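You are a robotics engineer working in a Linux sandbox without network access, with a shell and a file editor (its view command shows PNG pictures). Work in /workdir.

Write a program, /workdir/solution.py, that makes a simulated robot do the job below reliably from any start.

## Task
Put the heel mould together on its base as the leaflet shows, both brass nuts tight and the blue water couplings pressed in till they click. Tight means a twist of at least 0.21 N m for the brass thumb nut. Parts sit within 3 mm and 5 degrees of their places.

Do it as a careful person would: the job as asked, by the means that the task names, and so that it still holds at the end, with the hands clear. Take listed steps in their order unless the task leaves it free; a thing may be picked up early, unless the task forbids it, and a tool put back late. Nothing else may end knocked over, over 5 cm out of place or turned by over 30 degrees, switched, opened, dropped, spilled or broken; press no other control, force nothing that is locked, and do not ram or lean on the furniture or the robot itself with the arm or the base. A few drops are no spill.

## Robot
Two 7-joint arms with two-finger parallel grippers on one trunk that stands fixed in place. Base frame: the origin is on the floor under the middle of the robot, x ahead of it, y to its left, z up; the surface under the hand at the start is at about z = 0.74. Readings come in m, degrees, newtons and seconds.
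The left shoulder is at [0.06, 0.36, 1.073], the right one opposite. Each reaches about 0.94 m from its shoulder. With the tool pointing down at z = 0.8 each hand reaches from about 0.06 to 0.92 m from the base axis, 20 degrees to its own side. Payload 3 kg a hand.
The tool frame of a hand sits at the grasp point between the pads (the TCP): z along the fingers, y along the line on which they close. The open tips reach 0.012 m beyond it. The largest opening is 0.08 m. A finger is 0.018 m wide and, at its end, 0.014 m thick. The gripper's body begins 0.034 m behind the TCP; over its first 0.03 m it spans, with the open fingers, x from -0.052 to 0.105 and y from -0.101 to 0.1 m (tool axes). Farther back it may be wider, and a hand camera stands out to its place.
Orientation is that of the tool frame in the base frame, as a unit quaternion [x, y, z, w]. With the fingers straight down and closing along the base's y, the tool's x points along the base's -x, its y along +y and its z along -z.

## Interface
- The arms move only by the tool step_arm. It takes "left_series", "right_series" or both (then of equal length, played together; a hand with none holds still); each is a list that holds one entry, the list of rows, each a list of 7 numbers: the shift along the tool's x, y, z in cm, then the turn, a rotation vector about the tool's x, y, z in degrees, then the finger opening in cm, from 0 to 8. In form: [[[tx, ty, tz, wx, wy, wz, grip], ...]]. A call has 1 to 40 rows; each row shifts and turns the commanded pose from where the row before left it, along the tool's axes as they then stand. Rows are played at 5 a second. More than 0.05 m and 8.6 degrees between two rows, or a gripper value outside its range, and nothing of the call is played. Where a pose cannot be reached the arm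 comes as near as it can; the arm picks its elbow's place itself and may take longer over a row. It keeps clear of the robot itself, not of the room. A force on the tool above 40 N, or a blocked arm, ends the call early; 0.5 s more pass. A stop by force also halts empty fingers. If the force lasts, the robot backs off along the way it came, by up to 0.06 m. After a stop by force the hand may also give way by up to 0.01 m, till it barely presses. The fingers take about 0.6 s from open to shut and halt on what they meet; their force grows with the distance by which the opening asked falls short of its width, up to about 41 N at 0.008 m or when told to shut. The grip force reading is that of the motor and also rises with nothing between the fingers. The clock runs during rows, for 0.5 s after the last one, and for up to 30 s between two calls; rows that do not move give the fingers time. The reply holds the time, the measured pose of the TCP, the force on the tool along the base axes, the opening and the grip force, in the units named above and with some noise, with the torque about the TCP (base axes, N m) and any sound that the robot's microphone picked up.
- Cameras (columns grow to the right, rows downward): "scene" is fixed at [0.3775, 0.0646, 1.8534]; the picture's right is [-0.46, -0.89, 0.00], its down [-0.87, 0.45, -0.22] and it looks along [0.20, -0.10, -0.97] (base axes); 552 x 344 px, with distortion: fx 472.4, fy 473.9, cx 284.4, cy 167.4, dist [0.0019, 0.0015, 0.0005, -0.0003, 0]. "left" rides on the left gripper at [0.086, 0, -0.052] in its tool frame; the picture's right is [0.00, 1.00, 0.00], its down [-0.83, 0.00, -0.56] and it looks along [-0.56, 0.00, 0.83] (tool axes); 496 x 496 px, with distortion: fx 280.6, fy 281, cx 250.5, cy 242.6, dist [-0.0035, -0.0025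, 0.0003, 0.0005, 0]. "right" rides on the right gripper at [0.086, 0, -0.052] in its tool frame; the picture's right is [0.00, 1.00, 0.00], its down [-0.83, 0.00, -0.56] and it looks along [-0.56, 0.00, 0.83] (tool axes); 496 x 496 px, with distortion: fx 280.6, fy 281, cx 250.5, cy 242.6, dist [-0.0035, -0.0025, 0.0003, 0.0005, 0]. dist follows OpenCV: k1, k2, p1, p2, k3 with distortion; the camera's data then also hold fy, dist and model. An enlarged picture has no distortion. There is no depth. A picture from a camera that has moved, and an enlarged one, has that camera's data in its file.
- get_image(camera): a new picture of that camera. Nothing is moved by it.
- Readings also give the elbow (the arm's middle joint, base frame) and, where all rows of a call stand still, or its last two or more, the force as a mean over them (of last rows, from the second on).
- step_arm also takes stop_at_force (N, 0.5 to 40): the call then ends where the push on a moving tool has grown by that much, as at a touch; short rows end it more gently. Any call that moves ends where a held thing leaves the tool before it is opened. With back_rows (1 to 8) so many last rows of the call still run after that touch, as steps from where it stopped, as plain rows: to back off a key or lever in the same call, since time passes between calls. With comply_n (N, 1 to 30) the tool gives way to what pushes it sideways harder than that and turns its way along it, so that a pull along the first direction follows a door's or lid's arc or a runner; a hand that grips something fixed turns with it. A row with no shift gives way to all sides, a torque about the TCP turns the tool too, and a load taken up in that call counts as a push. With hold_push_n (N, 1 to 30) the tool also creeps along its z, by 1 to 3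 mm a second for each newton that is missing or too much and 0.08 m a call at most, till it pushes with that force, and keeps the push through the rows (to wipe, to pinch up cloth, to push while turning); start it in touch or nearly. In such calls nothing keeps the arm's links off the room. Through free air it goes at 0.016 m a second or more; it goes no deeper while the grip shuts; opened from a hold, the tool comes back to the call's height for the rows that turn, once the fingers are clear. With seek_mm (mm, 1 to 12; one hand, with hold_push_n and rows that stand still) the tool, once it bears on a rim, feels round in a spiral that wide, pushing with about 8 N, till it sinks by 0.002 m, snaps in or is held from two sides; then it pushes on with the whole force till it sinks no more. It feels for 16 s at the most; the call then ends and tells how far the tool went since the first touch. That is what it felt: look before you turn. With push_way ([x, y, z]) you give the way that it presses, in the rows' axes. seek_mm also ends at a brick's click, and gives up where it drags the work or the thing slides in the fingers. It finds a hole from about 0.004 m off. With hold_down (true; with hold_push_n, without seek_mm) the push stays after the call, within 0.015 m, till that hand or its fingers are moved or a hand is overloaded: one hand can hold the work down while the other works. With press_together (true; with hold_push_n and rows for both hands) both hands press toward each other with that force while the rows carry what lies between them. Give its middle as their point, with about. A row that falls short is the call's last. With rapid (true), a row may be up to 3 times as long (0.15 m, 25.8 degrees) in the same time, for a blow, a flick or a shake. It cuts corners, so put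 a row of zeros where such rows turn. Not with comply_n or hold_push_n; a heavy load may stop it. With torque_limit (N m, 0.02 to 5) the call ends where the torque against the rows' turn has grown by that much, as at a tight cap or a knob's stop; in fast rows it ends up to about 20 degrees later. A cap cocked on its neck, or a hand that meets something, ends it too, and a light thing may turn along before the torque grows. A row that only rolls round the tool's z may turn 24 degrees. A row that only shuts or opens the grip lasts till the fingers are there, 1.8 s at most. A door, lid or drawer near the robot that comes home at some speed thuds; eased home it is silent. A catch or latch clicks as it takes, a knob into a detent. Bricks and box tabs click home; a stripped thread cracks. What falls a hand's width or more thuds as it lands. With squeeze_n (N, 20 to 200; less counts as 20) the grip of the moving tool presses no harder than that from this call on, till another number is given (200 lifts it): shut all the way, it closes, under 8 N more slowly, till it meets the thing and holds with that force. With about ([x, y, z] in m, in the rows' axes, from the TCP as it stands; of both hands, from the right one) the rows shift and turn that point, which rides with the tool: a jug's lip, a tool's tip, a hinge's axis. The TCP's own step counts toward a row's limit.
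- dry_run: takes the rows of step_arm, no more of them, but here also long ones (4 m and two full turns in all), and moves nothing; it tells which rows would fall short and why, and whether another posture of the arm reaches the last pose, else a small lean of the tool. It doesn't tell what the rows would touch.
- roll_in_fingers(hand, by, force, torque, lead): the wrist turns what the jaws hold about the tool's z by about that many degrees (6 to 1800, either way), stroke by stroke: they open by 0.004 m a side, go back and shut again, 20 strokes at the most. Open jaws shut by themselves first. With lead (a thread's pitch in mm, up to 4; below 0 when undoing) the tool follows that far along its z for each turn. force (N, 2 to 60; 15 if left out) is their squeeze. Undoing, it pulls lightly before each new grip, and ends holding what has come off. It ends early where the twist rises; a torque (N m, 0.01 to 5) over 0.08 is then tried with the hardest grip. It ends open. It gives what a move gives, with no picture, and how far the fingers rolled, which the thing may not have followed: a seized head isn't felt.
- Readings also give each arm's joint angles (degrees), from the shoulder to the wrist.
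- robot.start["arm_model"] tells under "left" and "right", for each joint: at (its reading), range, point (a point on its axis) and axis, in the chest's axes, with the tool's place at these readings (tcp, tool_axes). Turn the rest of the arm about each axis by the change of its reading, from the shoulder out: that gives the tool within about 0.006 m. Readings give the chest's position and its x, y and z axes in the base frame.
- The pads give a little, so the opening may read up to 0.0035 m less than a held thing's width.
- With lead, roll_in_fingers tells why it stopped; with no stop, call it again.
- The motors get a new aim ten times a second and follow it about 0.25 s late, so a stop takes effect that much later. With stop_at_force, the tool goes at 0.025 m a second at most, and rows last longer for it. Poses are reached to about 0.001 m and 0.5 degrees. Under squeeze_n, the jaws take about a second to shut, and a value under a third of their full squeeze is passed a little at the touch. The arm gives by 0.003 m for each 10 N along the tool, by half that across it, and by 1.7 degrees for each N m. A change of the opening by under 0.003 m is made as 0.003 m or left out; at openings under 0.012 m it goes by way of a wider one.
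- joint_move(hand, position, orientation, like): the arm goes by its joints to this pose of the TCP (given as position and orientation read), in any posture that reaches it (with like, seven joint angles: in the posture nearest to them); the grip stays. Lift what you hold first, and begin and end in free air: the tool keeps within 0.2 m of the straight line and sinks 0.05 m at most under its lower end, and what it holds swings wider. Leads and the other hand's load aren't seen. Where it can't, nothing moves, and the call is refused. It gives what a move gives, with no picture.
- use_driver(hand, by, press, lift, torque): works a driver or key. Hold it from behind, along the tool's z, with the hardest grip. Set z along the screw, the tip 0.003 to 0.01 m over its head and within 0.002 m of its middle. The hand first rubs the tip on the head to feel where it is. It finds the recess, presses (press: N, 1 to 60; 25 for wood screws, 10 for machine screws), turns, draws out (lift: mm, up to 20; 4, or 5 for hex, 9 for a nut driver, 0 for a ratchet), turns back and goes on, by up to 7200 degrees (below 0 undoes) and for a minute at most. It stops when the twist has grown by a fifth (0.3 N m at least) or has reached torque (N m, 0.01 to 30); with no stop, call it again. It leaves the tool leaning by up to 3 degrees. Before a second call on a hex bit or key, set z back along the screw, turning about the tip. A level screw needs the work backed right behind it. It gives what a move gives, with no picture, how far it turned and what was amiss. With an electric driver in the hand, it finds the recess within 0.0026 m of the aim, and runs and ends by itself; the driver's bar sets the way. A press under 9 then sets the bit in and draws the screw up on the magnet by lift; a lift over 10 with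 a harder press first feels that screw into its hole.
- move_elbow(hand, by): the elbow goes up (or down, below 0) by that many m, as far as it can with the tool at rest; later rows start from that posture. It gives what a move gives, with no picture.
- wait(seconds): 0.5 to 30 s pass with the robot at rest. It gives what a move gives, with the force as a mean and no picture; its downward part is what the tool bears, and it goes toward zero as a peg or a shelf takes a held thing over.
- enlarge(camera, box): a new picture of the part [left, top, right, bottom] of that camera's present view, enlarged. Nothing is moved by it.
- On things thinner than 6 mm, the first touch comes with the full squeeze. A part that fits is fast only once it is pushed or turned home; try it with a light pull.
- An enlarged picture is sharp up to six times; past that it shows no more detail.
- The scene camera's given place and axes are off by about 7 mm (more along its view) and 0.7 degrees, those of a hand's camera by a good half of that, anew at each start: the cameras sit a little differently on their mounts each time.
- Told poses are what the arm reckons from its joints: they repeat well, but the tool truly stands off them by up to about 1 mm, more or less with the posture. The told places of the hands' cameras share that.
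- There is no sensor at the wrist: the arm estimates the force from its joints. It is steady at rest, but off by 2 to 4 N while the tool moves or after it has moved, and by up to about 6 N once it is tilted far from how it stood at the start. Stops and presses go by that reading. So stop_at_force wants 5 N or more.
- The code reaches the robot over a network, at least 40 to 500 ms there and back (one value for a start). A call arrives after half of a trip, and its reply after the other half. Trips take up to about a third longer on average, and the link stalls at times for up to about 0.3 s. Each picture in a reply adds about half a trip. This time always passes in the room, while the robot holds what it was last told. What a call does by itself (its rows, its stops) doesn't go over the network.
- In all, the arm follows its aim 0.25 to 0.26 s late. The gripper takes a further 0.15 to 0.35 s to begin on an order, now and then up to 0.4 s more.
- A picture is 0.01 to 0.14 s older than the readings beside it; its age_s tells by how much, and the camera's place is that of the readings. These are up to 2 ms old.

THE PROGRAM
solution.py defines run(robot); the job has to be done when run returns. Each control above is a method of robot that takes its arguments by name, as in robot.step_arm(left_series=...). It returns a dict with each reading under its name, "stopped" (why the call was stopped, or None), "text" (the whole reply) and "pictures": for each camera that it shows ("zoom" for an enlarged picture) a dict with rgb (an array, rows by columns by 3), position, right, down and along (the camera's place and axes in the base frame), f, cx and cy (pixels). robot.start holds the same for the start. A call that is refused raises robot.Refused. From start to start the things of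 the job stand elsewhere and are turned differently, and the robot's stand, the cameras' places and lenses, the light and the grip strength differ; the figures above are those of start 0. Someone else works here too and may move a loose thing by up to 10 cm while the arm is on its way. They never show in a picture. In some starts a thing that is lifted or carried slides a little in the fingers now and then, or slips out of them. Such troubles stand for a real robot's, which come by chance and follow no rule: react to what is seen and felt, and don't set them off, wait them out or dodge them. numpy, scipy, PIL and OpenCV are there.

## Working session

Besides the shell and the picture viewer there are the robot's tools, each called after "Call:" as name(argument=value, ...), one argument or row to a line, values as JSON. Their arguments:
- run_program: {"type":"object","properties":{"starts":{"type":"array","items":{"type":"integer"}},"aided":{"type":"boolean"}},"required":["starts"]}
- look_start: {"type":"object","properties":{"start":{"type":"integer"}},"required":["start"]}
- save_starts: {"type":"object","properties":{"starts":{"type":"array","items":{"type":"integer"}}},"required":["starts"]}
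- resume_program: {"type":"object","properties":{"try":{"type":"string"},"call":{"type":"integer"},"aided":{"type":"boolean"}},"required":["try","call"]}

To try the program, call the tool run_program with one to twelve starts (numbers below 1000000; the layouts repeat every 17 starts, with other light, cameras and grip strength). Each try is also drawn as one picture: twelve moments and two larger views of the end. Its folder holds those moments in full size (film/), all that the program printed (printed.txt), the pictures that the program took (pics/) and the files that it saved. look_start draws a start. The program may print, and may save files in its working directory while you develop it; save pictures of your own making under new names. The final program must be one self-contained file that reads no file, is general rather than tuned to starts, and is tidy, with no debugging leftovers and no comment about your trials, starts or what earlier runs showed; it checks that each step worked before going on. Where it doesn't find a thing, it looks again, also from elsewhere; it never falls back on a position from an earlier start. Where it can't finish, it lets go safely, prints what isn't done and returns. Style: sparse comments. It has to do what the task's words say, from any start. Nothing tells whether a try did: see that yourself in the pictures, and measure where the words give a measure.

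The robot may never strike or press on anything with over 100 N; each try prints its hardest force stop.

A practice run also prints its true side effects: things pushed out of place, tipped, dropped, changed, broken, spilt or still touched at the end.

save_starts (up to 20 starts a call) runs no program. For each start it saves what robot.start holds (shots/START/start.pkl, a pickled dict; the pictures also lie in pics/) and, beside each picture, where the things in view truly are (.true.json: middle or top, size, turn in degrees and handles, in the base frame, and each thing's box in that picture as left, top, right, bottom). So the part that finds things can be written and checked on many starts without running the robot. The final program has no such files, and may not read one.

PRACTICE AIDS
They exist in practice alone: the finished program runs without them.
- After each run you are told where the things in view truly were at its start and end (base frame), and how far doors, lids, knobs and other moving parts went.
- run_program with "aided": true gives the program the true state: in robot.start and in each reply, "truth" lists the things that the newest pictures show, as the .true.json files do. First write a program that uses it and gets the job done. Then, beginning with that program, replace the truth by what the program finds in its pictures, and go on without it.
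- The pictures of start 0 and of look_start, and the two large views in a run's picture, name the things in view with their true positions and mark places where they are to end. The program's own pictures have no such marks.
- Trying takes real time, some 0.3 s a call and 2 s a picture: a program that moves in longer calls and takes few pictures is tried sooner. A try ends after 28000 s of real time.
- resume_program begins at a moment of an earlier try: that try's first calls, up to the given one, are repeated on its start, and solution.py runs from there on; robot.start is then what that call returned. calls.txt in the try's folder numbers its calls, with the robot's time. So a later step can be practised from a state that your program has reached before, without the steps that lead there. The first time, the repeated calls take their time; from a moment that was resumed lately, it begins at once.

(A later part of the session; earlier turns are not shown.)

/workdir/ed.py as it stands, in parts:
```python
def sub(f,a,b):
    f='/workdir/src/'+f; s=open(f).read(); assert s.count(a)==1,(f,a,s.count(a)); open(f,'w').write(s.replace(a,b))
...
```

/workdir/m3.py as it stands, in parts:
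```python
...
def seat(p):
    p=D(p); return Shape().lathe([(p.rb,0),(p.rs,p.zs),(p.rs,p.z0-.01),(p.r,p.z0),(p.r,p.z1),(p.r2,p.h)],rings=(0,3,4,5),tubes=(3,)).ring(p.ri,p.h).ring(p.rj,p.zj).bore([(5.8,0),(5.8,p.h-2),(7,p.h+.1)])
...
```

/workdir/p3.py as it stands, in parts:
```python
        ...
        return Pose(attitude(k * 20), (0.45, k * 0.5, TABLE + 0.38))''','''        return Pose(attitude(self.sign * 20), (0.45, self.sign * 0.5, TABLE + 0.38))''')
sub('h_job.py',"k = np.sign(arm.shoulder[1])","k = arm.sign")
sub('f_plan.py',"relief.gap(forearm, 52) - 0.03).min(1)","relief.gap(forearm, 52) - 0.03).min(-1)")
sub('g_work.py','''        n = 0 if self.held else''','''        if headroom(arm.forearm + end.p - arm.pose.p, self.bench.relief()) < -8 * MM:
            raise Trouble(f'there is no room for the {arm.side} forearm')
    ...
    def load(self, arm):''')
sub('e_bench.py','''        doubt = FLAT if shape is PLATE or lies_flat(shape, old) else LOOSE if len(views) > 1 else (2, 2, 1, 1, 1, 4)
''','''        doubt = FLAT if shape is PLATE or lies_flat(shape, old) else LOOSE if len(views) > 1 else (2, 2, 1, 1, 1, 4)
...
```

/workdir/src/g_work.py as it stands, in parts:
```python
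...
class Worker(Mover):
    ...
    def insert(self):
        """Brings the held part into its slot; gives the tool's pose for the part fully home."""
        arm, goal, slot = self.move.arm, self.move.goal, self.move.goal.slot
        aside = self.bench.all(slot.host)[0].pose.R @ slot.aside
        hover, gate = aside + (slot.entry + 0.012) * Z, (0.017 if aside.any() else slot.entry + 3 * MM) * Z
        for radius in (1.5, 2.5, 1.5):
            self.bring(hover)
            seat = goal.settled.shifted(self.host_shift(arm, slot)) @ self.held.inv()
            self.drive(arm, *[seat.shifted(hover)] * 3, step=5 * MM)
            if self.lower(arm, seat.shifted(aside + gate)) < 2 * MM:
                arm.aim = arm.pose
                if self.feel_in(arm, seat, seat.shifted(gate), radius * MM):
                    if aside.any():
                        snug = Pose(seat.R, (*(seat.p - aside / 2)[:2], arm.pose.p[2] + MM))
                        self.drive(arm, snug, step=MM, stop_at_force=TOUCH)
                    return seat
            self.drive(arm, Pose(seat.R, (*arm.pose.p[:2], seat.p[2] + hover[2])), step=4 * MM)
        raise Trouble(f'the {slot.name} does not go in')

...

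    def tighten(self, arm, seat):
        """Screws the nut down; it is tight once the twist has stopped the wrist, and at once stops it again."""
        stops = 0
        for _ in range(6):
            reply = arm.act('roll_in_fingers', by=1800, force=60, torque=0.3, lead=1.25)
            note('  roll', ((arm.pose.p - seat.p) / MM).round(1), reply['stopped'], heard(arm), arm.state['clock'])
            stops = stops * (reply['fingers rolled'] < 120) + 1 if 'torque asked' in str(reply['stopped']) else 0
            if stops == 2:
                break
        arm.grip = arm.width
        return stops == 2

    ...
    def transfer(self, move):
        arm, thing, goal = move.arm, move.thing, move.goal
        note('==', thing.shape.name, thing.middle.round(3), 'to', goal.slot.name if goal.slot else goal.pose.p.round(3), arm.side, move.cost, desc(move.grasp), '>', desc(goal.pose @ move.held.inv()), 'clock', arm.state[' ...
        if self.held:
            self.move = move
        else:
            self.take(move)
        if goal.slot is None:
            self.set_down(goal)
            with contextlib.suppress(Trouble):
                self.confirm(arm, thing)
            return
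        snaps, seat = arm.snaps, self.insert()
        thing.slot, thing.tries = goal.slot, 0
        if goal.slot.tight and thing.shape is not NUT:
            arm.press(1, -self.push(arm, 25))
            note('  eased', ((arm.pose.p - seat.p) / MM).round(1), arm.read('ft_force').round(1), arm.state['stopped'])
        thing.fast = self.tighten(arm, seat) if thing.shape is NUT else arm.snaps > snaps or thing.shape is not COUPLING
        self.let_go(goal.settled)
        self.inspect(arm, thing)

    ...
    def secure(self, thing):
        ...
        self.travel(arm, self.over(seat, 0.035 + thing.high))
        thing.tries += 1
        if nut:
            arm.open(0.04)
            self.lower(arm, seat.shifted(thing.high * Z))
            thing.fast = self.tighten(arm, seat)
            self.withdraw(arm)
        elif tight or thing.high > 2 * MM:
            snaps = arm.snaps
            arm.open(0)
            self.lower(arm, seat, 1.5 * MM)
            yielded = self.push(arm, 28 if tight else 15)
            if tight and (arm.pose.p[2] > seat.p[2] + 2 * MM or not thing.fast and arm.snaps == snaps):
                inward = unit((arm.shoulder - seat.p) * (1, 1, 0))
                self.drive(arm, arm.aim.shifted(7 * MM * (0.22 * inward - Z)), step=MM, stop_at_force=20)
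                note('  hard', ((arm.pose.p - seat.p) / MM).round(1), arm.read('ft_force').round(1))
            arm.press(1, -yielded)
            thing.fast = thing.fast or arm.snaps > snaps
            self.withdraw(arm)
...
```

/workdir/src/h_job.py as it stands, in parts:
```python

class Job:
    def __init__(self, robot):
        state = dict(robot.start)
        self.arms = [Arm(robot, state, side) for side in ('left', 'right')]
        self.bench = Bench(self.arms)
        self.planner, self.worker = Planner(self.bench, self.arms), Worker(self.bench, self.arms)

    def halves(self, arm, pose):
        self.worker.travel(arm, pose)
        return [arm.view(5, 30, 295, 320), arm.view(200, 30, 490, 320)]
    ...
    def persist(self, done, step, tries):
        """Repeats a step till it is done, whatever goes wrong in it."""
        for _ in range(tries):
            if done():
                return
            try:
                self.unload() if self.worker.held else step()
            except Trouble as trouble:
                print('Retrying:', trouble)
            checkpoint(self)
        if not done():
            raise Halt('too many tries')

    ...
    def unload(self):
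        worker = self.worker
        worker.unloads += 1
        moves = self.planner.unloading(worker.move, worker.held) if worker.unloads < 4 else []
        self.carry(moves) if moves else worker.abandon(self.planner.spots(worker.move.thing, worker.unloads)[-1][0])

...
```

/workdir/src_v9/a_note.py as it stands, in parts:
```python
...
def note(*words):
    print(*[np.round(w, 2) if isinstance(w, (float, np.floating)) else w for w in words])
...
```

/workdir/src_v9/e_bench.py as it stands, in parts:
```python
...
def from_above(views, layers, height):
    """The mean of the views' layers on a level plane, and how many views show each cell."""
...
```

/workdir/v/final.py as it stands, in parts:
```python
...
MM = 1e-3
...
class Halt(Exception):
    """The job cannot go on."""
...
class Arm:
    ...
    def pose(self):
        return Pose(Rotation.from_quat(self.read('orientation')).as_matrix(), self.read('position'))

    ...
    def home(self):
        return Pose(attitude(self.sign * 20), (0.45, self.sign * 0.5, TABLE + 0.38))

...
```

```bash
cd /workdir && sed -n 904p solution.py; grep -n "def scan" -A22 solution.py; sed -n 60,300p solution.py
```

```text
    maps = np.array([cv2.GaussianBlur(share * (count > 1.5), (0, 0), 3) for share, count in (from_above(views, layers, h) for h in heights)])
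760:def scan(shape, pose, shifts, views, relief, most=48, slack=1.1):
761-    """A rough score of the pose under each of the shifts."""
762-    edges, colours = np.zeros((2, 2, len(shifts)))
763-    centre = pose.shifted(shifts.mean(0))
764-    for sight in sights(shape, centre, views, relief, most):
765-        view, points = sight.view, centre(sight.points)
766-        way = view.pixel(points + 1e-4 * sight.tangents @ pose.R.T) - view.pixel(points)
767-        bins = np.round(np.arctan2(way[:, 1], way[:, 0]) * 8 / np.pi).astype(int) % 8
768-        pixels = int(np.clip(round(slack * MM * view.f / np.linalg.norm(centre(shape.middle) - view.camera.p)), 1, 12))
769-        for total, points, maps, layer, size in ((edges, sight.points, view.edges(pixels), bins, 1),
770-                                                 (colours, sight.skin, view.stuff, sight.stuff, 2)):
771-            row, col, ok = view.find(pose(points) + shifts[:, None])
772-            total += (maps[layer, row // size, col // size] * ok).sum(1) / 255, ok.sum(1)
773-    return edges[0] / (edges[1] + most / 4) + 0.6 * (colours[0] + 1) / (colours[1] + 2)
774-
775-
776-def square(reach, step, heights=(0,)):
777-    ticks = np.arange(-int(reach / step), int(reach / step) + 1) * step
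778-    return grid(ticks, ticks, heights) * MM
779-
780-
781-def ranked(shape, poses, shifts, views, relief, most=48, slack=1.1):
782-    """Each pose under its best shift, with its score; the best first."""
def ramp(x, zero, one):
    return np.clip((x - zero) / (one - zero), 0, 1)


def swing(a, b):
    """The shortest rotation that takes direction a to b."""
    axis = np.cross(a, b)
    if np.linalg.norm(axis) < 1e-9:
        axis = np.cross(a, X if abs(unit(a)[0]) < 0.9 else Y)
    return turn(axis, angle(a, b))


class Pose:
    def __init__(self, R=None, p=(0, 0, 0)):
        self.R = np.eye(3) if R is None else np.asarray(R, float)
        self.p = np.array(p, float)

    def __matmul__(self, other):
        return Pose(self.R @ other.R, self.R @ other.p + self.p)

    def __call__(self, points):
        return np.asarray(points, float) @ self.R.T + self.p

    def inv(self):
        return Pose(self.R.T, -self.R.T @ self.p)

    def local(self, points):
        return (np.asarray(points, float) - self.p) @ self.R

    def shifted(self, d):
        return Pose(self.R, self.p + d)

    def turned(self, R, pivot):
        return Pose(R @ self.R, pivot + R @ (self.p - pivot))

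    def twisted(self, twist, pivot):
        return self.turned(Rotation.from_rotvec(twist[3:]).as_matrix(), pivot).shifted(twist[:3])


class Shape:
    """Solids, surface points and visible edges of a thing; given in mm, kept in m."""

    def __init__(self, name='', pitch=2.5):
        self.name, self.pitch = name, pitch
        self.boxes, self.lathes, self.bores, self.tubes, self.pieces = [], [], [], [], []
        self.points, self.tangents, self.skin, self.normals = np.zeros((4, 0, 3))
        self.stuff = np.zeros(0, int)

    def spread(self, length, least=2):
        n = max(least, int(round(length / self.pitch)))
        return (np.arange(n) + 0.5) / n

    def edge(self, points, tangents):
        self.points = np.vstack([self.points, points * MM])
        self.tangents = np.vstack([self.tangents, np.broadcast_to(tangents, points.shape)])
        return self

    def line(self, a, b):
        d = np.subtract(b, a)
        return self.edge(a + np.outer(self.spread(np.linalg.norm(d)), d), unit(d))

    def ring(self, r, z, at=(0, 0), arc=(0, 360)):
        t = np.radians(arc[0] + self.spread(r * np.radians(arc[1] - arc[0]), 10) * (arc[1] - arc[0]))
        return self.edge(np.c_[at[0] + r * np.cos(t), at[1] + r * np.sin(t), 0 * t + z], np.c_[-np.sin(t), np.cos(t), 0 * t])

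    def frame(self, x, y, z):
        for s in (-1, 1):
            self.line((-x, s * y, z), (x, s * y, z)).line((s * x, -y, z), (s * x, y, z))
        return self

    def posts(self, x, y, z0, z1):
        for s, t in itertools.product((-1, 1), repeat=2):
            self.line((s * x, t * y, z0), (s * x, t * y, z1))
        return self

    def coat(self, points, normals, stuff):
        self.skin = np.vstack([self.skin, points * MM])
        self.normals = np.vstack([self.normals, np.broadcast_to(normals, points.shape)])
        self.stuff = np.r_[self.stuff, np.full(len(points), stuff)]
        return self

    def box(self, a, b, stuff=GREY):
        lo, hi = np.minimum(a, b), np.maximum(a, b)
        self.boxes.append((lo * MM, hi * MM))
        self.pieces.append(corners(lo, hi) * MM)
        for axis, (end, sign) in itertools.product(range(3), ((lo, -1), (hi, 1))):
            ticks = [[end[i]] if i == axis else lo[i] + self.spread(hi[i] - lo[i]) * (hi[i] - lo[i]) for i in range(3)]
            self.coat(grid(*ticks), sign * np.eye(3)[axis], stuff)
        return self

    def lathe(self, profile, stuff, at=(0, 0), rings=(), tubes=()):
        """A turned body from (radius, height) pairs; rings and tubes index its visible rims and flanks."""
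        r, z = np.array(profile, float).T
        self.lathes.append((np.array(at) * MM, r * MM, z * MM))
        self.pieces.append(np.vstack([circle(a * 1.01, b, at, 16) for a, b in profile]) * MM)
        closed = np.vstack([(0, z[0]), profile, (0, z[-1])])
        for a, b in zip(closed, closed[1:]):
            out, up = unit((b[1] - a[1], a[0] - b[0]))
            for radius, height in a + np.outer(self.spread(np.linalg.norm(b - a), 1), b - a):
                n = 4 * len(self.spread(radius * np.pi / 2))
                self.coat(circle(radius, height, at, n), circle(out, up, (0, 0), n), stuff)
        for i in rings:
            self.ring(r[i], z[i], at)
        self.tubes += [(np.array(at) * MM, r[i] * MM, (z[i] + self.spread(z[i + 1] - z[i]) * (z[i + 1] - z[i])) * MM)
                       for i in tubes]
        return self

    def bore(self, profile, at=(0, 0)):
        r, z = np.array(profile, float).T
        self.bores.append((np.array(at) * MM, r * MM, z * MM))
        return self

    def done(self, rests=(0,), period=0):
        """rests: the tilts in which it can lie; period: the turn about z that leaves it unchanged, 0 if any does."""
        outer = self.inside(self.skin - 0.2 * MM * self.normals) & ~self.inside(self.skin + 0.2 * MM * self.normals)
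        order = np.random.default_rng(0).permutation(np.flatnonzero(outer))
        self.skin, self.normals, self.stuff = self.skin[order], self.normals[order], self.stuff[order]
        self.hull = np.vstack(self.pieces)
        self.middle = (self.hull.min(0) + self.hull.max(0)) / 2
        self.radius = np.linalg.norm(self.hull - self.middle, axis=1).max()
        self.rests = [turn(Y, rest) if np.isscalar(rest) else rest for rest in rests]
        self.tilts = ([turn(axis, degrees) @ rest for rest in self.rests for axis in (X, Y) for degrees in (-36, -22, -10, 10, 22, 36)]
                      if period else [turn(Y, degrees) for degrees in np.arange(10, 175, np.degrees(8 * MM / self.radius))])
        self.period, self.play = period, (10 if period else 5) * MM
        bulk = self.middle + grid(*[np.linspace(-0.48, 0.48, 20)] * 3) * np.ptp(self.hull, axis=0)
        self.centre = bulk[self.inside(bulk)].mean(0) * (period == 360, 0, 1)
        return self

    def inside(self, p, skin=0.0):
        def within(at, r, z, s):
            near = (p[..., 2] > z[0] + s) & (p[..., 2] < z[-1] - s) & (np.abs(p[..., 1] - at[1]) < r.max() - s)
            q = p[near]
            near[near] = np.hypot(q[:, 0] - at[0], q[:, 1] - at[1]) < np.interp(q[:, 2], z, r) - s
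            return near
        hit = np.zeros(p.shape[:-1], bool)
        for lo, hi in self.boxes:
            hit |= ((p > lo + skin) & (p < hi - skin)).all(-1)
        for body in self.lathes:
            hit |= within(*body, skin)
        for body in self.bores:
            hit &= ~within(*body, -skin)
        return hit

    def outline(self, eye):
        """Edge points and their tangents, with the flanks of round bodies as seen from the eye."""
        points, tangents = [self.points], [self.tangents]
        for at, r, z in self.tubes:
            d = eye[:2] - at
            if np.linalg.norm(d) > 2 * r:
                for a in np.arctan2(d[1], d[0]) + np.array([-1, 1]) * np.arccos(r / np.linalg.norm(d)):
                    points.append(np.c_[0 * z + at[0] + r * np.cos(a), 0 * z + at[1] + r * np.sin(a), z])
                    tangents.append(np.outer(0 * z + 1, Z))
        return np.vstack(points), np.vstack(tangents)

    def resting(self, R, spot, floor):
        """The pose with this attitude, the middle over the spot and the lowest point on the floor."""
        middle = R @ self.middle
        return Pose(R, (spot[0] - middle[0], spot[1] - middle[1], floor - (self.hull @ R[2]).min()))

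    def copies(self, pose):
        """The poses in which it looks the same."""
        return [pose @ Pose(turn(Z, degrees)) for degrees in range(0, 360, self.period or 15)]

    def nearest(self, pose, like):
        """Of those, the one closest to another."""
        if not self.period:
            return Pose(swing(like.R[:, 2], pose.R[:, 2]) @ like.R, pose.p)
        return max(self.copies(pose), key=lambda copy: np.trace(copy.R.T @ like.R))

    def apart(self, a, b):
        """How far two poses differ, in mm and degrees."""
        a = self.nearest(a, b)
        return np.linalg.norm(a(self.middle) - b(self.middle)) / MM, np.degrees(np.linalg.norm(rotvec(a.R @ b.R.T)))

    def alike(self, a, b, leeway=1):
        shift, turned = self.apart(a, b)
        return shift < 2.5 * leeway and turned < 4 * leeway


TABLE = 0.74
HOLE_Y, PORT_Y, BUSH_Y, STUD_Y = 32.4, 64, 96, 128
PLATE_Z = 83.6
SIDES = (turn(Y, 90), turn(Y, -90), turn(X, 90), turn(X, -90))


def make_base():
    s = Shape('base', 4).box((-45, -150, 0), (45, 150, 20), DARK).frame(45, 150, 20).box((-28, -3, 20), (28, 3, 32.4), DARK)
    for k in (-1, 1):
        s.box((k * 27.4, -82, 20), (k * 35.4, 82, 32.4), DARK).box((-28, k * 76, 20), (28, k * 82, 32.4), DARK)
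        for x, z in ((27.4, 20), (28.9, 32.4), (33.9, 32.4)):
            s.line((k * x, -72, z), (k * x, 72, z))
        s.ring(8.25, 20, (0, k * HOLE_Y)).bore([(8.25, 6), (8.25, 20.5)], (0, k * HOLE_Y))
        s.lathe([(12, 20), (12, 32.5)], BRASS, (0, k * BUSH_Y), (1,), (0,)).ring(8.05, 32.5, (0, k * BUSH_Y))
        s.bore([(7.2, 6), (7.2, 31.2), (8.2, 32.8)], (0, k * BUSH_Y))
        s.lathe([(9, 20), (9, PLATE_Z)], GREY, (0, k * STUD_Y), (1,), (0,))
        s.lathe([(4, PLATE_Z), (4, 110), (3, 111.6)], GREY, (0, k * STUD_Y), (2,), (0,))
        s.ring(4.9, 21.2, (-33, k * 138)).ring(4.9, 21.2, (33, k * 138))
    return s.done(period=180)


def make_plate():
    s = Shape('cover plate', 4).box((-26, -143, 0), (26, 143, 12)).frame(26, 143, 12).frame(26, 143, 0)
    s.pieces = [corners((-26, y, 0), (26, y + 26, 12)) * MM for y in range(-143, 143, 26)]
    for k in (-1, 1):
        for y, r in ((HOLE_Y, 5.75), (BUSH_Y, 7.3), (STUD_Y, 4.7)):
            s.ring(r, 12, (0, k * y)).bore([(r, -1), (r, 13)], (0, k * y))
        s.lathe([(8.8, 12), (8.8, 16)], BLUE, (0, k * PORT_Y), (0, 1)).ring(4.8, 16, (0, k * PORT_Y))
        s.bore([(4.05, -1), (4.05, 15), (4.9, 16.3)], (0, k * PORT_Y))
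    return s.done(period=180)


def make_cavity():
    """The open face is toward +x."""
    s = Shape('cavity block').box((-14.5, -27, 0), (14.5, 27, 52)).posts(14.5, 27, 0, 52)
    s.bore([(8.5, -1), (8.5, 10), (5, 11), (6, 20), (21.5, 46), (21.5, 53)], (14.5, 0))
    for z, r, depth in ((0, 8.5, 10), (52, 21.5, 46)):
        s.line((-14.5, -27, z), (-14.5, 27, z)).ring(r, z, (14.5, 0), (90, 270))
        for k in (-1, 1):
            s.line((-14.5, k * 27, z), (14.5, k * 27, z)).line((14.5, k * 27, z), (14.5, k * r, z))
            s.line((14.5, k * r, z), (14.5, k * r, depth))
    return s.done((0, 180, *SIDES), 360)


def make_leaflet():
    """The foot edge lies along y; the sheet leans back toward +x."""
    s, up = Shape('leaflet', 8), turn(Y, -58) @ X
    s.line((0, -210, 2), (0, 210, 2)).coat(np.array([up * t + Y * y for t, y in grid((4, 12), range(-205, 206, 10))]), Z, GREY)
    for k in (-1, 1):
        s.line(k * 210 * Y, k * 210 * Y + 150 * up)
    for t in range(0, 310, 3):
        s.boxes.append((np.array([t * up[0], -211, 0]) * MM, np.array([(t + 3) * up[0] + 1, 211, (t + 3) * up[2]]) * MM))
    s.pieces = [corners(*box) for box in s.boxes] + [corners((0.16, -0.211, 0), (0.2, 0.211, 0.26))]
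    s.hull, s.middle, s.radius, s.boxes = np.vstack(s.pieces), np.zeros(3), 0.25, []
    return s


BASE, PLATE, CAVITY, LEAFLET = make_base(), make_plate(), make_cavity(), make_leaflet()
RACK = (Shape('rack', 4).box((-22, -82, 0), (22, 82, 26), WOOD).frame(22, 82, 26).frame(22, 82, 0)
        .bore([(7.6, 4), (7.6, 27)], (0, -60)).bore([(7.6, 4), (7.6, 27)], (0, 60)).bore([(6, 4), (6, 27)]).done(period=180))
PIN = (Shape('core pin', 2).lathe([(7, 0), (7.9, 1.5), (7.9, 23.6), (7, 24.6)], DARK, rings=(1, 2, 3), tubes=(1,))
       .lathe([(1.8, 24.6), (1.8, 35), (1, 36)], GREY, tubes=(0,)).done((0, 90)))
```

```bash
cd /workdir && cat > /tmp/e.py <<'EOF'
from ed import *
sub('g_work.py',"def tighten(self, arm, seat):","def tighten(self, arm):")
sub('g_work.py',"note('  roll', ((arm.pose.p - seat.p) / MM).round(1),","note('  roll', (arm.pose.p / MM).round(1),")
sub('g_work.py',"thing.fast = self.tighten(arm, seat) if","thing.fast = self.tighten(arm) if")
sub('g_work.py',"            thing.fast = self.tighten(arm, seat)\n","            thing.fast = self.tighten(arm)\n")
sub('g_work.py','''"""Brings the held part into its slot; gives the tool's pose for the part fully home."""''','''"""Brings the held part into its slot."""''')
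sub('g_work.py',"                    return seat\n","                    return\n")
sub('g_work.py',"        snaps, seat = arm.snaps, self.insert()\n","        snaps = arm.snaps\n        self.insert()\n")
sub('g_work.py',"note('  eased', ((arm.pose.p - seat.p) / MM).round(1),","note('  eased', (arm.pose.p / MM).round(1),")
sub('e_bench.py',"""    maps = np.array([cv2.GaussianBlur(share * (count > 1.5), (0, 0), 3) for share, count in (from_above(views, layers, h) for h in heights)])
""","""    levels = (from_above(views, layers, height) for height in heights)
    maps = np.array([cv2.GaussianBlur(share * (count > 1.5), (0, 0), 3) for share, count in levels])
""")
sub('h_job.py',"\nclass Job:","\nPATIENCE = 7200\n\n\nclass Job:")
sub('h_job.py',"""                return
            try:
                self.unload() if""","""                return
            if self.arms[0].state['clock'] > PATIENCE:
                raise Halt('it takes too long')
            try:
                self.unload() if""")
EOF
PYTHONPATH=. python3 /tmp/e.py; python3 final.py; python3 unused.py solution.py; awk 'length>140{print FILENAME": "FNR": "length}' solution.py; grep -n -B4 -A4 "^PATIENCE" solution.py; head -c 900 meas.py; ls runs/032_start95 | head -20 | tr '\n' ' '; cp solution.py v/final_a.py
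```

```text
unused def run
unused local scan total
1979-        clear = arm.pose.shifted(-2 * MM * unit(way) * (thing.shape is PLATE))
1980-        self.drive(arm, clear, clear, clear.shifted(0.03 * Z), step=4 * MM)
1981-
1982-
1983:PATIENCE = 7200
1984-
1985-
1986-class Job:
1987-    def __init__(self, robot):
import sys,pickle,glob
exec(open('src/a_geom.py').read())
from mont import mont
STEPS=np.r_[0.5,1,1.7,2.6,np.arange(4,130,2.)]*MM
class V:
    def __init__(s,f):
        r=pickle.load(open(f,'rb')); p=r['pictures']['zoom']; s.name=f.split('/')[-1]; s.r=r
        s.rgb=p['rgb']; s.L=cv2.GaussianBlur(np.log(p['rgb'].astype(np.float32)+14),(0,0),1.0)
        s.told=Pose(Rotation.from_matrix(np.array([p['right'],p['down'],p['along']]).T).as_matrix(),p['position']); s.f=p['f']; s.c=np.array([p['cx'],p['cy']])
        s.cam=s.told
    def proj(s,P,cam=None):
        q=(cam or s.cam).local(P); return s.c+s.f*q[...,:2]/q[...,2:]
def visible(v,sh,T):
    eye=T.local(v.cam.p); P,Tn=sh.outline(eye)
    ray=P[:,None]+unit(eye-P)[:,None]*STEPS[None,:,None]
    ok=~sh.inside(ray,0.15*MM).any(1)
    u=v.proj(T(P)); t=v.proj(T(P+Tn*1e-4))-u
    ok&=(u>6).all(1)&(u<490).all(1)
    t=unit(t); return ok,u,arm.txt calls.txt ck_1220.1.pkl ck_1449.0.pkl ck_1490.5.pkl ck_1531.5.pkl ck_1577.8.pkl ck_1617.0.pkl ck_1668.9.pkl ck_168.6.pkl ck_207.6.pkl ck_232.8.pkl ck_241.6.pkl ck_275.9.pkl ck_313.2.pkl ck_347.4.pkl ck_365.5.pkl ck_375.8.pkl ck_416.9.pkl ck_435.5.pkl 
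```

Call:
run_program(
  starts=[103,104,105,106,107,108,109,110],
)

```text
start 103: the program ran to its end; ended at 1579 s after 738 calls; force stops 0; side effects: none; picture: runs/045_start103/film.png
truly, at the start (base frame, m): mould cover plate middle [0.826, 0.101, 0.748], turned -90.0 degrees; core pin middle [0.575, 0.068, 0.758], turned -100.0 degrees; cavity block middle [0.489, 0.31, 0.766], turned -134.0 degrees; cavity block middle [0.775, 0.305, 0.766], turned 63.0 degrees; brass locking block middle [0.5, 0.233, 0.761], turned -124.0 degrees; seat core middle [0.602, 0.322, 0.748], turned -170.0 degrees; guide pillar middle [0.807, 0.419, 0.792], turned -74.0 degrees; copper sprue bush middle [0.751, 0.193, 0.756], turned -45.0 degrees; core pin middle [0.473, 0.046, 0.758], turned 115.0 degrees; cavity block middle [0.47, -0.025, 0.766], turned 83.0 degrees; cavity block middle [0.903, -0.254, 0.766], turned 97.0 degrees; brass locking block middle [0.608, 0.019, 0.761], turned 119.0 degrees; seat core middle [0.601, -0.102, 0.748], turned -89.0 degrees; guide pillar middle [0.826, -0.116, 0.792], turned -103.0 degrees; copper sprue bush middle [0.563, -0.246, 0.756], turned 158.0 degrees; brass thumb nut middle [0.585, 0.219, 0.749], turned 100.0 degrees
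truly, at the end (base frame, m): mould cover plate middle [0.686, 0.105, 0.831], turned -90.0 degrees; core pin middle [0.685, 0.138, 0.764], turned -100.0 degrees; cavity block middle [0.685, 0.123, 0.786], turned -90.0 degrees; cavity block middle [0.685, 0.088, 0.786], turned 90.0 degrees; brass locking block middle [0.685, 0.174, 0.781], turned -90.0 degrees; seat core middle [0.685, 0.137, 0.815], turned -170.0 degrees; guide pillar middle [0.685, 0.201, 0.794], turned 105.0 degrees; copper sprue bush middle [0.686, 0.073, 0.832], turned 119.0 degrees; core pin middle [0.685, 0.073, 0.764], turned 116.0 degrees; cavity block middle [0.685, 0.152, 0.786], turned 90.0 degrees; cavity block middle [0.685, 0.058, 0.786], turned -89.0 degrees; brass locking block middle [0.685, 0.037, 0.781], turned 91.0 degrees; seat core middle [0.685, 0.073, 0.815], turned -74.0 degrees; guide pillar middle [0.685, 0.009, 0.794], turned 16.0 degrees; copper sprue bush middle [0.686, 0.138, 0.832], turned -82.0 degrees; brass thumb nut middle [0.685, 0.233, 0.845], turned 76.0 degrees
The mould is assembled.

start 104: the program ran to its end; ended at 1572 s after 734 calls; force stops 0; side effects: none; picture: runs/045_start104/film.png
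truly, at the start (base frame, m): mould cover plate middle [0.878, 0.085, 0.748], turned -88.0 degrees; core pin middle [0.669, 0.162, 0.758], turned 47.0 degrees; cavity block middle [0.586, 0.297, 0.766], turned 51.0 degrees; cavity block middle [0.743, 0.307, 0.766], turned 34.0 degrees; brass locking block middle [0.821, 0.298, 0.761], turned 54.0 degrees; seat core middle [0.67, 0.379, 0.748], turned 97.0 degrees; guide pillar middle [0.865, 0.385, 0.792], turned -90.0 degrees; copper sprue bush middle [0.925, 0.409, 0.756], turned 84.0 degrees; core pin middle [0.806, 0.078, 0.758], turned 137.0 degrees; cavity block middle [0.522, -0.098, 0.766], turned 168.0 degrees; cavity block middle [0.624, -0.035, 0.766], turned -88.0 degrees; brass locking block middle [0.599, 0.085, 0.761], turned 48.0 degrees; seat core middle [0.61, -0.114, 0.748], turned -93.0 degrees; guide pillar middle [0.878, -0.225, 0.792], turned -103.0 degrees; copper sprue bush middle [0.809, -0.112, 0.756], turned -163.0 degrees; brass thumb nut middle [0.797, 0.448, 0.749], turned -170.0 degrees
truly, at the end (base frame, m): mould cover plate middle [0.734, 0.104, 0.831], turned 90.0 degrees; core pin middle [0.735, 0.137, 0.764], turned 62.0 degrees; cavity block middle [0.735, 0.123, 0.786], turned -90.0 degrees; cavity block middle [0.735, 0.087, 0.786], turned 90.0 degrees; brass locking block middle [0.735, 0.037, 0.781], turned -90.0 degrees; seat core middle [0.735, 0.137, 0.815], turned 98.0 degrees; guide pillar middle [0.735, 0.009, 0.794], turned -133.0 degrees; copper sprue bush middle [0.735, 0.137, 0.832], turned -69.0 degrees; core pin middle [0.735, 0.073, 0.764], turned 136.0 degrees; cavity block middle [0.735, 0.058, 0.786], turned -90.0 degrees; cavity block middle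 [0.735, 0.152, 0.786], turned 90.0 degrees; brass locking block middle [0.735, 0.173, 0.781], turned 90.0 degrees; seat core middle [0.734, 0.072, 0.815], turned -91.0 degrees; guide pillar middle [0.735, 0.201, 0.794], turned 11.0 degrees; copper sprue bush middle [0.735, 0.072, 0.832], turned -103.0 degrees; brass thumb nut middle [0.735, 0.233, 0.845], turned 69.0 degrees
The mould is assembled.

start 105: the program ran to its end; ended at 1677 s after 717 calls; force stops 0; side effects: none; picture: runs/045_start105/film.png
truly, at the start (base frame, m): mould cover plate middle [0.815, 0.008, 0.748], turned -93.0 degrees; core pin middle [0.561, -0.031, 0.758], turned -137.0 degrees; cavity block middle [0.425, 0.291, 0.766], turned -131.0 degrees; cavity block middle [0.573, 0.119, 0.766], turned -79.0 degrees; brass locking block middle [0.47, 0.126, 0.761], turned 15.0 degrees; seat core middle [0.579, 0.037, 0.748], turned 137.0 degrees; guide pillar middle [0.876, 0.312, 0.792], turned -69.0 degrees; copper sprue bush middle [0.789, 0.21, 0.756], turned 166.0 degrees; core pin middle [0.608, -0.06, 0.758], turned 156.0 degrees; cavity block middle [0.478, -0.019, 0.766], turned -145.0 degrees; cavity block middle [0.58, -0.195, 0.766], turned 133.0 degrees; brass locking block middle [0.749, -0.065, 0.761], turned 14.0 degrees; seat core middle [0.547, -0.096, 0.748], turned 167.0 degrees; guide pillar middle [0.835, -0.255, 0.792], turned -87.0 degrees; copper sprue bush middle [0.841, -0.348, 0.756], turned 107.0 degrees; brass thumb nut middle [0.462, -0.189, 0.749], turned 135.0 degrees
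truly, at the end (base frame, m): mould cover plate middle [0.685, 0.006, 0.831], turned 90.0 degrees; core pin middle [0.685, 0.037, 0.764], turned -138.0 degrees; cavity block middle [0.685, 0.052, 0.786], turned 90.0 degrees; cavity block middle [0.685, -0.041, 0.786], turned -90.0 degrees; brass locking block middle [0.685, 0.073, 0.781], turned 90.0 degrees; seat core middle [0.684, 0.038, 0.815], turned 166.0 degrees; guide pillar middle [0.685, 0.101, 0.794], turned -150.0 degrees; copper sprue bush middle [0.685, 0.038, 0.832], turned 87.0 degrees; core pin middle [0.685, -0.027, 0.764], turned 171.0 degrees; cavity block middle [0.685, 0.023, 0.786], turned -90.0 degrees; cavity block middle [0.685, -0.012, 0.786], turned 90.0 degrees; brass locking block middle [0.685, -0.063, 0.781], turned -90.0 degrees; guide pillar middle [0.685, -0.091, 0.794], turned 180.0 degrees; copper sprue bush middle [0.685, -0.026, 0.832], turned 75.0 degrees; brass thumb nut middle [0.685, 0.133, 0.845], turned -55.0 degrees; water coupling middle [0.685, -0.058, 0.847], turned -120.0 degrees
The mould is assembled.

start 106: the program ran to its end; ended at 1857 s after 696 calls; force stops 0; side effects: none; picture: runs/045_start106/film.png
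truly, at the start (base frame, m): mould cover plate middle [0.826, 0.102, 0.748], turned -93.0 degrees; core pin middle [0.699, -0.142, 0.758], turned -66.0 degrees; cavity block middle [0.618, 0.277, 0.766], turned 40.0 degrees; cavity block middle [0.548, 0.067, 0.766], turned -98.0 degrees; brass locking block middle [0.606, 0.116, 0.761], turned -2.0 degrees; seat core middle [0.524, 0.25, 0.748], turned -88.0 degrees; guide pillar middle [0.815, 0.335, 0.792], turned -90.0 degrees; copper sprue bush middle [0.71, 0.375, 0.756], turned 59.0 degrees; core pin middle [0.479, 0.18, 0.758], turned -57.0 degrees; cavity block middle [0.632, -0.173, 0.766], turned 6.0 degrees; cavity block middle [0.564, -0.197, 0.766], turned 10.0 degrees; brass locking block middle [0.577, -0.28, 0.761], turned -117.0 degrees; seat core middle [0.474, -0.102, 0.748], turned 55.0 degrees; guide pillar middle [0.831, -0.218, 0.792], turned -61.0 degrees; copper sprue bush middle [0.738, -0.006, 0.756], turned -17.0 degrees; brass thumb nut middle [0.752, 0.237, 0.749], turned -7.0 degrees
truly, at the end (base frame, m): mould cover plate middle [0.685, 0.055, 0.831], turned 90.0 degrees; cavity block middle [0.685, 0.102, 0.786], turned 90.0 degrees; cavity block middle [0.685, 0.073, 0.786], turned -90.0 degrees; brass locking block middle [0.685, 0.123, 0.781], turned 90.0 degrees; seat core middle [0.685, 0.022, 0.815], turned -58.0 degrees; guide pillar middle [0.685, 0.151, 0.794], turned 60.0 degrees; copper sprue bush middle [0.685, 0.087, 0.832], turned 88.0 degrees; core pin middle [0.685, 0.087, 0.764], turned -58.0 degrees; cavity block middle [0.685, 0.037, 0.786], turned 90.0 degrees; cavity block middle [0.685, 0.008, 0.786], turned -90.0 degrees; brass locking block middle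 [0.685, -0.013, 0.781], turned -90.0 degrees; seat core middle [0.685, 0.087, 0.815], turned 55.0 degrees; guide pillar middle [0.685, -0.041, 0.794], turned -151.0 degrees; copper sprue bush middle [0.684, 0.022, 0.832], turned 118.0 degrees; brass thumb nut middle [0.685, -0.073, 0.845], turned 75.0 degrees; water coupling middle [0.684, 0.119, 0.847], turned 48.0 degrees
The mould is assembled.

start 107: the program ran to its end; ended at 2152 s after 976 calls; force stops 0; side effects: none; picture: runs/045_start107/film.png
truly, at the start (base frame, m): mould cover plate middle [0.772, -0.115, 0.748], turned -87.0 degrees; core pin middle [0.547, -0.096, 0.758], turned 161.0 degrees; cavity block middle [0.487, -0.03, 0.766], turned -82.0 degrees; cavity block middle [0.419, -0.117, 0.766], turned 109.0 degrees; brass locking block middle [0.556, 0.059, 0.761], turned -78.0 degrees; seat core middle [0.454, 0.049, 0.748], turned -152.0 degrees; guide pillar middle [0.695, 0.169, 0.792], turned -90.0 degrees; copper sprue bush middle [0.856, 0.133, 0.756], turned -9.0 degrees; core pin middle [0.678, 0.097, 0.758], turned -26.0 degrees; cavity block middle [0.425, -0.335, 0.766], turned -27.0 degrees; cavity block middle [0.506, -0.339, 0.766], turned -45.0 degrees; brass locking block middle [0.702, -0.291, 0.761], turned 157.0 degrees; seat core middle [0.504, -0.206, 0.748], turned -34.0 degrees; guide pillar middle [0.705, -0.467, 0.792], turned -110.0 degrees; copper sprue bush middle [0.564, -0.338, 0.756], turned 90.0 degrees; brass thumb nut middle [0.79, 0.11, 0.749], turned -74.0 degrees
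truly, at the end (base frame, m): mould cover plate middle [0.635, -0.144, 0.831], turned 90.0 degrees; core pin middle [0.635, -0.112, 0.764], turned 158.0 degrees; cavity block middle [0.635, -0.127, 0.786], turned -90.0 degrees; cavity block middle [0.635, -0.098, 0.786], turned 90.0 degrees; brass locking block middle [0.635, -0.076, 0.781], turned 90.0 degrees; seat core middle [0.635, -0.112, 0.815], turned 58.0 degrees; guide pillar middle [0.635, -0.049, 0.794], turned 165.0 degrees; copper sprue bush middle [0.636, -0.112, 0.832], turned -66.0 degrees; core pin middle [0.635, -0.177, 0.764], turned -27.0 degrees; cavity block middle [0.635, -0.191, 0.786], turned -90.0 degrees; cavity block middle [0.635, -0.162, 0.786], turned 90.0 degrees; brass locking block middle [0.635, -0.213, 0.781], turned -90.0 degrees; guide pillar middle [0.635, -0.241, 0.794], turned 150.0 degrees; copper sprue bush middle [0.635, -0.177, 0.832], turned -60.0 degrees; brass thumb nut middle [0.635, -0.017, 0.845], turned 25.0 degrees; water coupling middle [0.635, -0.081, 0.846], turned 59.0 degrees
Retrying: the locking block slipped out
Retrying: the locking block is not where it was
Retrying: the locking block slipped out
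Retrying: the guide pillar slipped out
The mould is assembled.

start 108: the program ran to its end; ended at 1439 s after 630 calls; force stops 0; side effects: none; picture: runs/045_start108/film.png
truly, at the start (base frame, m): mould cover plate middle [0.8, -0.053, 0.748], turned -91.0 degrees; core pin middle [0.575, 0.019, 0.758], turned -110.0 degrees; cavity block middle [0.524, -0.078, 0.766], turned -81.0 degrees; cavity block middle [0.606, 0.18, 0.766], turned -57.0 degrees; brass locking block middle [0.483, 0.133, 0.761], turned 115.0 degrees; seat core middle [0.486, 0.258, 0.748], turned -97.0 degrees; guide pillar middle [0.875, 0.269, 0.792], turned -89.0 degrees; copper sprue bush middle [0.801, 0.24, 0.762], turned -103.0 degrees; core pin middle [0.512, -0.032, 0.758], turned 4.0 degrees; cavity block middle [0.61, -0.278, 0.766], turned -99.0 degrees; cavity block middle [0.724, -0.178, 0.766], turned 105.0 degrees; brass locking block middle [0.74, -0.003, 0.761], turned 175.0 degrees; seat core middle [0.614, -0.192, 0.748], turned 121.0 degrees; guide pillar middle [0.815, -0.291, 0.792], turned -101.0 degrees; copper sprue bush middle [0.6, -0.065, 0.756], turned 31.0 degrees; brass thumb nut middle [0.459, 0.059, 0.749], turned -43.0 degrees
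truly, at the end (base frame, m): mould cover plate middle [0.686, 0.005, 0.831], turned -90.0 degrees; core pin middle [0.685, 0.038, 0.764], turned -110.0 degrees; cavity block middle [0.685, 0.052, 0.786], turned 90.0 degrees; cavity block middle [0.685, 0.023, 0.786], turned -90.0 degrees; brass locking block middle [0.685, 0.074, 0.781], turned 90.0 degrees; seat core middle [0.685, 0.038, 0.815], turned -157.0 degrees; guide pillar middle [0.685, 0.101, 0.794], turned 31.0 degrees; copper sprue bush middle [0.686, 0.038, 0.832], turned -172.0 degrees; cavity block middle [0.685, -0.041, 0.786], turned -90.0 degrees; cavity block middle [0.685, -0.012, 0.786], turned 90.0 degrees; brass locking block middle [0.685, -0.063, 0.781], turned 90.0 degrees; seat core middle [0.686, -0.027, 0.815], turned 121.0 degrees; guide pillar middle [0.685, -0.091, 0.794], turned -121.0 degrees; copper sprue bush middle [0.686, -0.027, 0.832], turned 92.0 degrees; brass thumb nut middle [0.685, -0.123, 0.845], turned 42.0 degrees; water coupling middle [0.686, 0.069, 0.847], turned -64.0 degrees
The mould is assembled.

start 109: the program ran to its end; ended at 2093 s after 987 calls; force stops 0; side effects: none; picture: runs/045_start109/film.png
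truly, at the start (base frame, m): mould cover plate middle [0.773, -0.176, 0.748], turned -89.0 degrees; core pin middle [0.523, 0.011, 0.758], turned -83.0 degrees; cavity block middle [0.449, -0.073, 0.766], turned 99.0 degrees; cavity block middle [0.368, -0.008, 0.766], turned -8.0 degrees; brass locking block middle [0.891, 0.144, 0.761], turned 94.0 degrees; seat core middle [0.522, 0.124, 0.748], turned -99.0 degrees; guide pillar middle [0.753, 0.182, 0.792], turned -90.0 degrees; copper sprue bush middle [0.694, -0.098, 0.756], turned 60.0 degrees; core pin middle [0.371, -0.208, 0.758], turned -80.0 degrees; cavity block middle [0.536, -0.303, 0.766], turned 145.0 degrees; cavity block middle [0.907, -0.436, 0.766], turned 73.0 degrees; brass locking block middle [0.475, -0.375, 0.761], turned 27.0 degrees; seat core middle [0.504, -0.161, 0.748], turned 15.0 degrees; guide pillar middle [0.81, -0.443, 0.792], turned -91.0 degrees; copper sprue bush middle [0.712, -0.281, 0.756], turned -78.0 degrees; brass thumb nut middle [0.646, 0.056, 0.749], turned -128.0 degrees
truly, at the end (base frame, m): mould cover plate middle [0.635, -0.146, 0.831], turned 90.0 degrees; core pin middle [0.635, -0.113, 0.764], turned -83.0 degrees; cavity block middle [0.635, -0.163, 0.786], turned 90.0 degrees; cavity block middle [0.635, -0.192, 0.786], turned -90.0 degrees; brass locking block middle [0.635, -0.077, 0.781], turned -90.0 degrees; seat core middle [0.635, -0.177, 0.815], turned 51.0 degrees; guide pillar middle [0.635, -0.049, 0.794], turned 169.0 degrees; copper sprue bush middle [0.635, -0.178, 0.832], turned -101.0 degrees; cavity block middle [0.635, -0.127, 0.786], turned -90.0 degrees; cavity block middle [0.635, -0.098, 0.786], turned 90.0 degrees; brass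 locking block middle [0.635, -0.213, 0.781], turned 90.0 degrees; seat core middle [0.634, -0.113, 0.815], turned 15.0 degrees; guide pillar middle [0.635, -0.241, 0.794], turned 116.0 degrees; copper sprue bush middle [0.635, -0.114, 0.832], turned 28.0 degrees; brass thumb nut middle [0.635, -0.017, 0.845], turned -50.0 degrees; water coupling middle [0.635, -0.21, 0.846], turned -48.0 degrees
Retrying: the grip on the seat core failed
Retrying: the guide pillar slipped out
Retrying: the cover plate slipped out
Retrying: the thumb nut slipped out
The mould is assembled.

start 110: the program ran to its end; ended at 1606 s after 749 calls; force stops 1, the hardest at 79 N; side effects: none; picture: runs/045_start110/film.png
truly, at the start (base frame, m): mould cover plate middle [0.776, -0.067, 0.748], turned -88.0 degrees; core pin middle [0.715, -0.076, 0.758], turned 78.0 degrees; cavity block middle [0.399, -0.022, 0.766], turned -62.0 degrees; cavity block middle [0.612, 0.188, 0.766], turned 110.0 degrees; brass locking block middle [0.516, 0.204, 0.761], turned 140.0 degrees; seat core middle [0.316, 0.083, 0.748], turned -2.0 degrees; guide pillar middle [0.831, 0.235, 0.792], turned -93.0 degrees; copper sprue bush middle [0.633, -0.011, 0.762], turned -88.0 degrees; core pin middle [0.703, -0.177, 0.758], turned -59.0 degrees; cavity block middle [0.453, -0.155, 0.766], turned -54.0 degrees; cavity block middle [0.854, -0.359, 0.766], turned -100.0 degrees; brass locking block middle [0.71, -0.253, 0.761], turned 78.0 degrees; seat core middle [0.353, -0.212, 0.748], turned -114.0 degrees; guide pillar middle [0.732, -0.316, 0.792], turned -95.0 degrees; copper sprue bush middle [0.755, -0.395, 0.756], turned 17.0 degrees; brass thumb nut middle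 [0.494, 0.127, 0.749], turned -131.0 degrees
truly, at the end (base frame, m): mould cover plate middle [0.636, -0.046, 0.831], turned -90.0 degrees; core pin middle [0.635, -0.013, 0.764], turned 91.0 degrees; cavity block middle [0.635, -0.027, 0.786], turned -90.0 degrees; cavity block middle [0.635, -0.062, 0.786], turned 90.0 degrees; brass locking block middle [0.635, 0.023, 0.781], turned 90.0 degrees; seat core middle [0.635, -0.013, 0.815], turned -2.0 degrees; guide pillar middle [0.635, 0.051, 0.794], turned -165.0 degrees; copper sprue bush middle [0.636, -0.078, 0.832], turned 151.0 degrees; core pin middle [0.635, -0.077, 0.764], turned -45.0 degrees; cavity block middle [0.635, -0.091, 0.786], turned -90.0 degrees; cavity block middle [0.635, 0.002, 0.786], turned 90.0 degrees; brass locking block middle [0.635, -0.113, 0.781], turned 90.0 degrees; seat core middle [0.635, -0.077, 0.815], turned -159.0 degrees; guide pillar middle [0.635, -0.141, 0.794], turned -112.0 degrees; copper sprue bush middle [0.636, -0.013, 0.832], turned -13.0 degrees; brass thumb nut middle [0.635, 0.083, 0.845], turned -60.0 degrees
The mould is assembled.
```

```bash
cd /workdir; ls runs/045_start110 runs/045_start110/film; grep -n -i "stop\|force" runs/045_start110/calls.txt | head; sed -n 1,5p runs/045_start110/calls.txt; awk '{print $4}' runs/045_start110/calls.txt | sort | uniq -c
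```

```text
runs/045_start110:
calls.txt
film
film.png
pics
printed.txt
solution.py

runs/045_start110/film:
00_0s.png
01_42s.png
02_82s.png
03_176s.png
04_254s.png
05_356s.png
06_497s.png
07_689s.png
08_897s.png
09_1198s.png
10_1401s.png
11_1606s.png
1 0.1 s dry_run
2 3.5 s step_arm
3 3.6 s dry_run
4 7.0 s step_arm
5 7.1 s enlarge
    123 dry_run
    146 enlarge
      2 joint_move
     10 move_elbow
      8 roll_in_fingers
    460 step_arm
```

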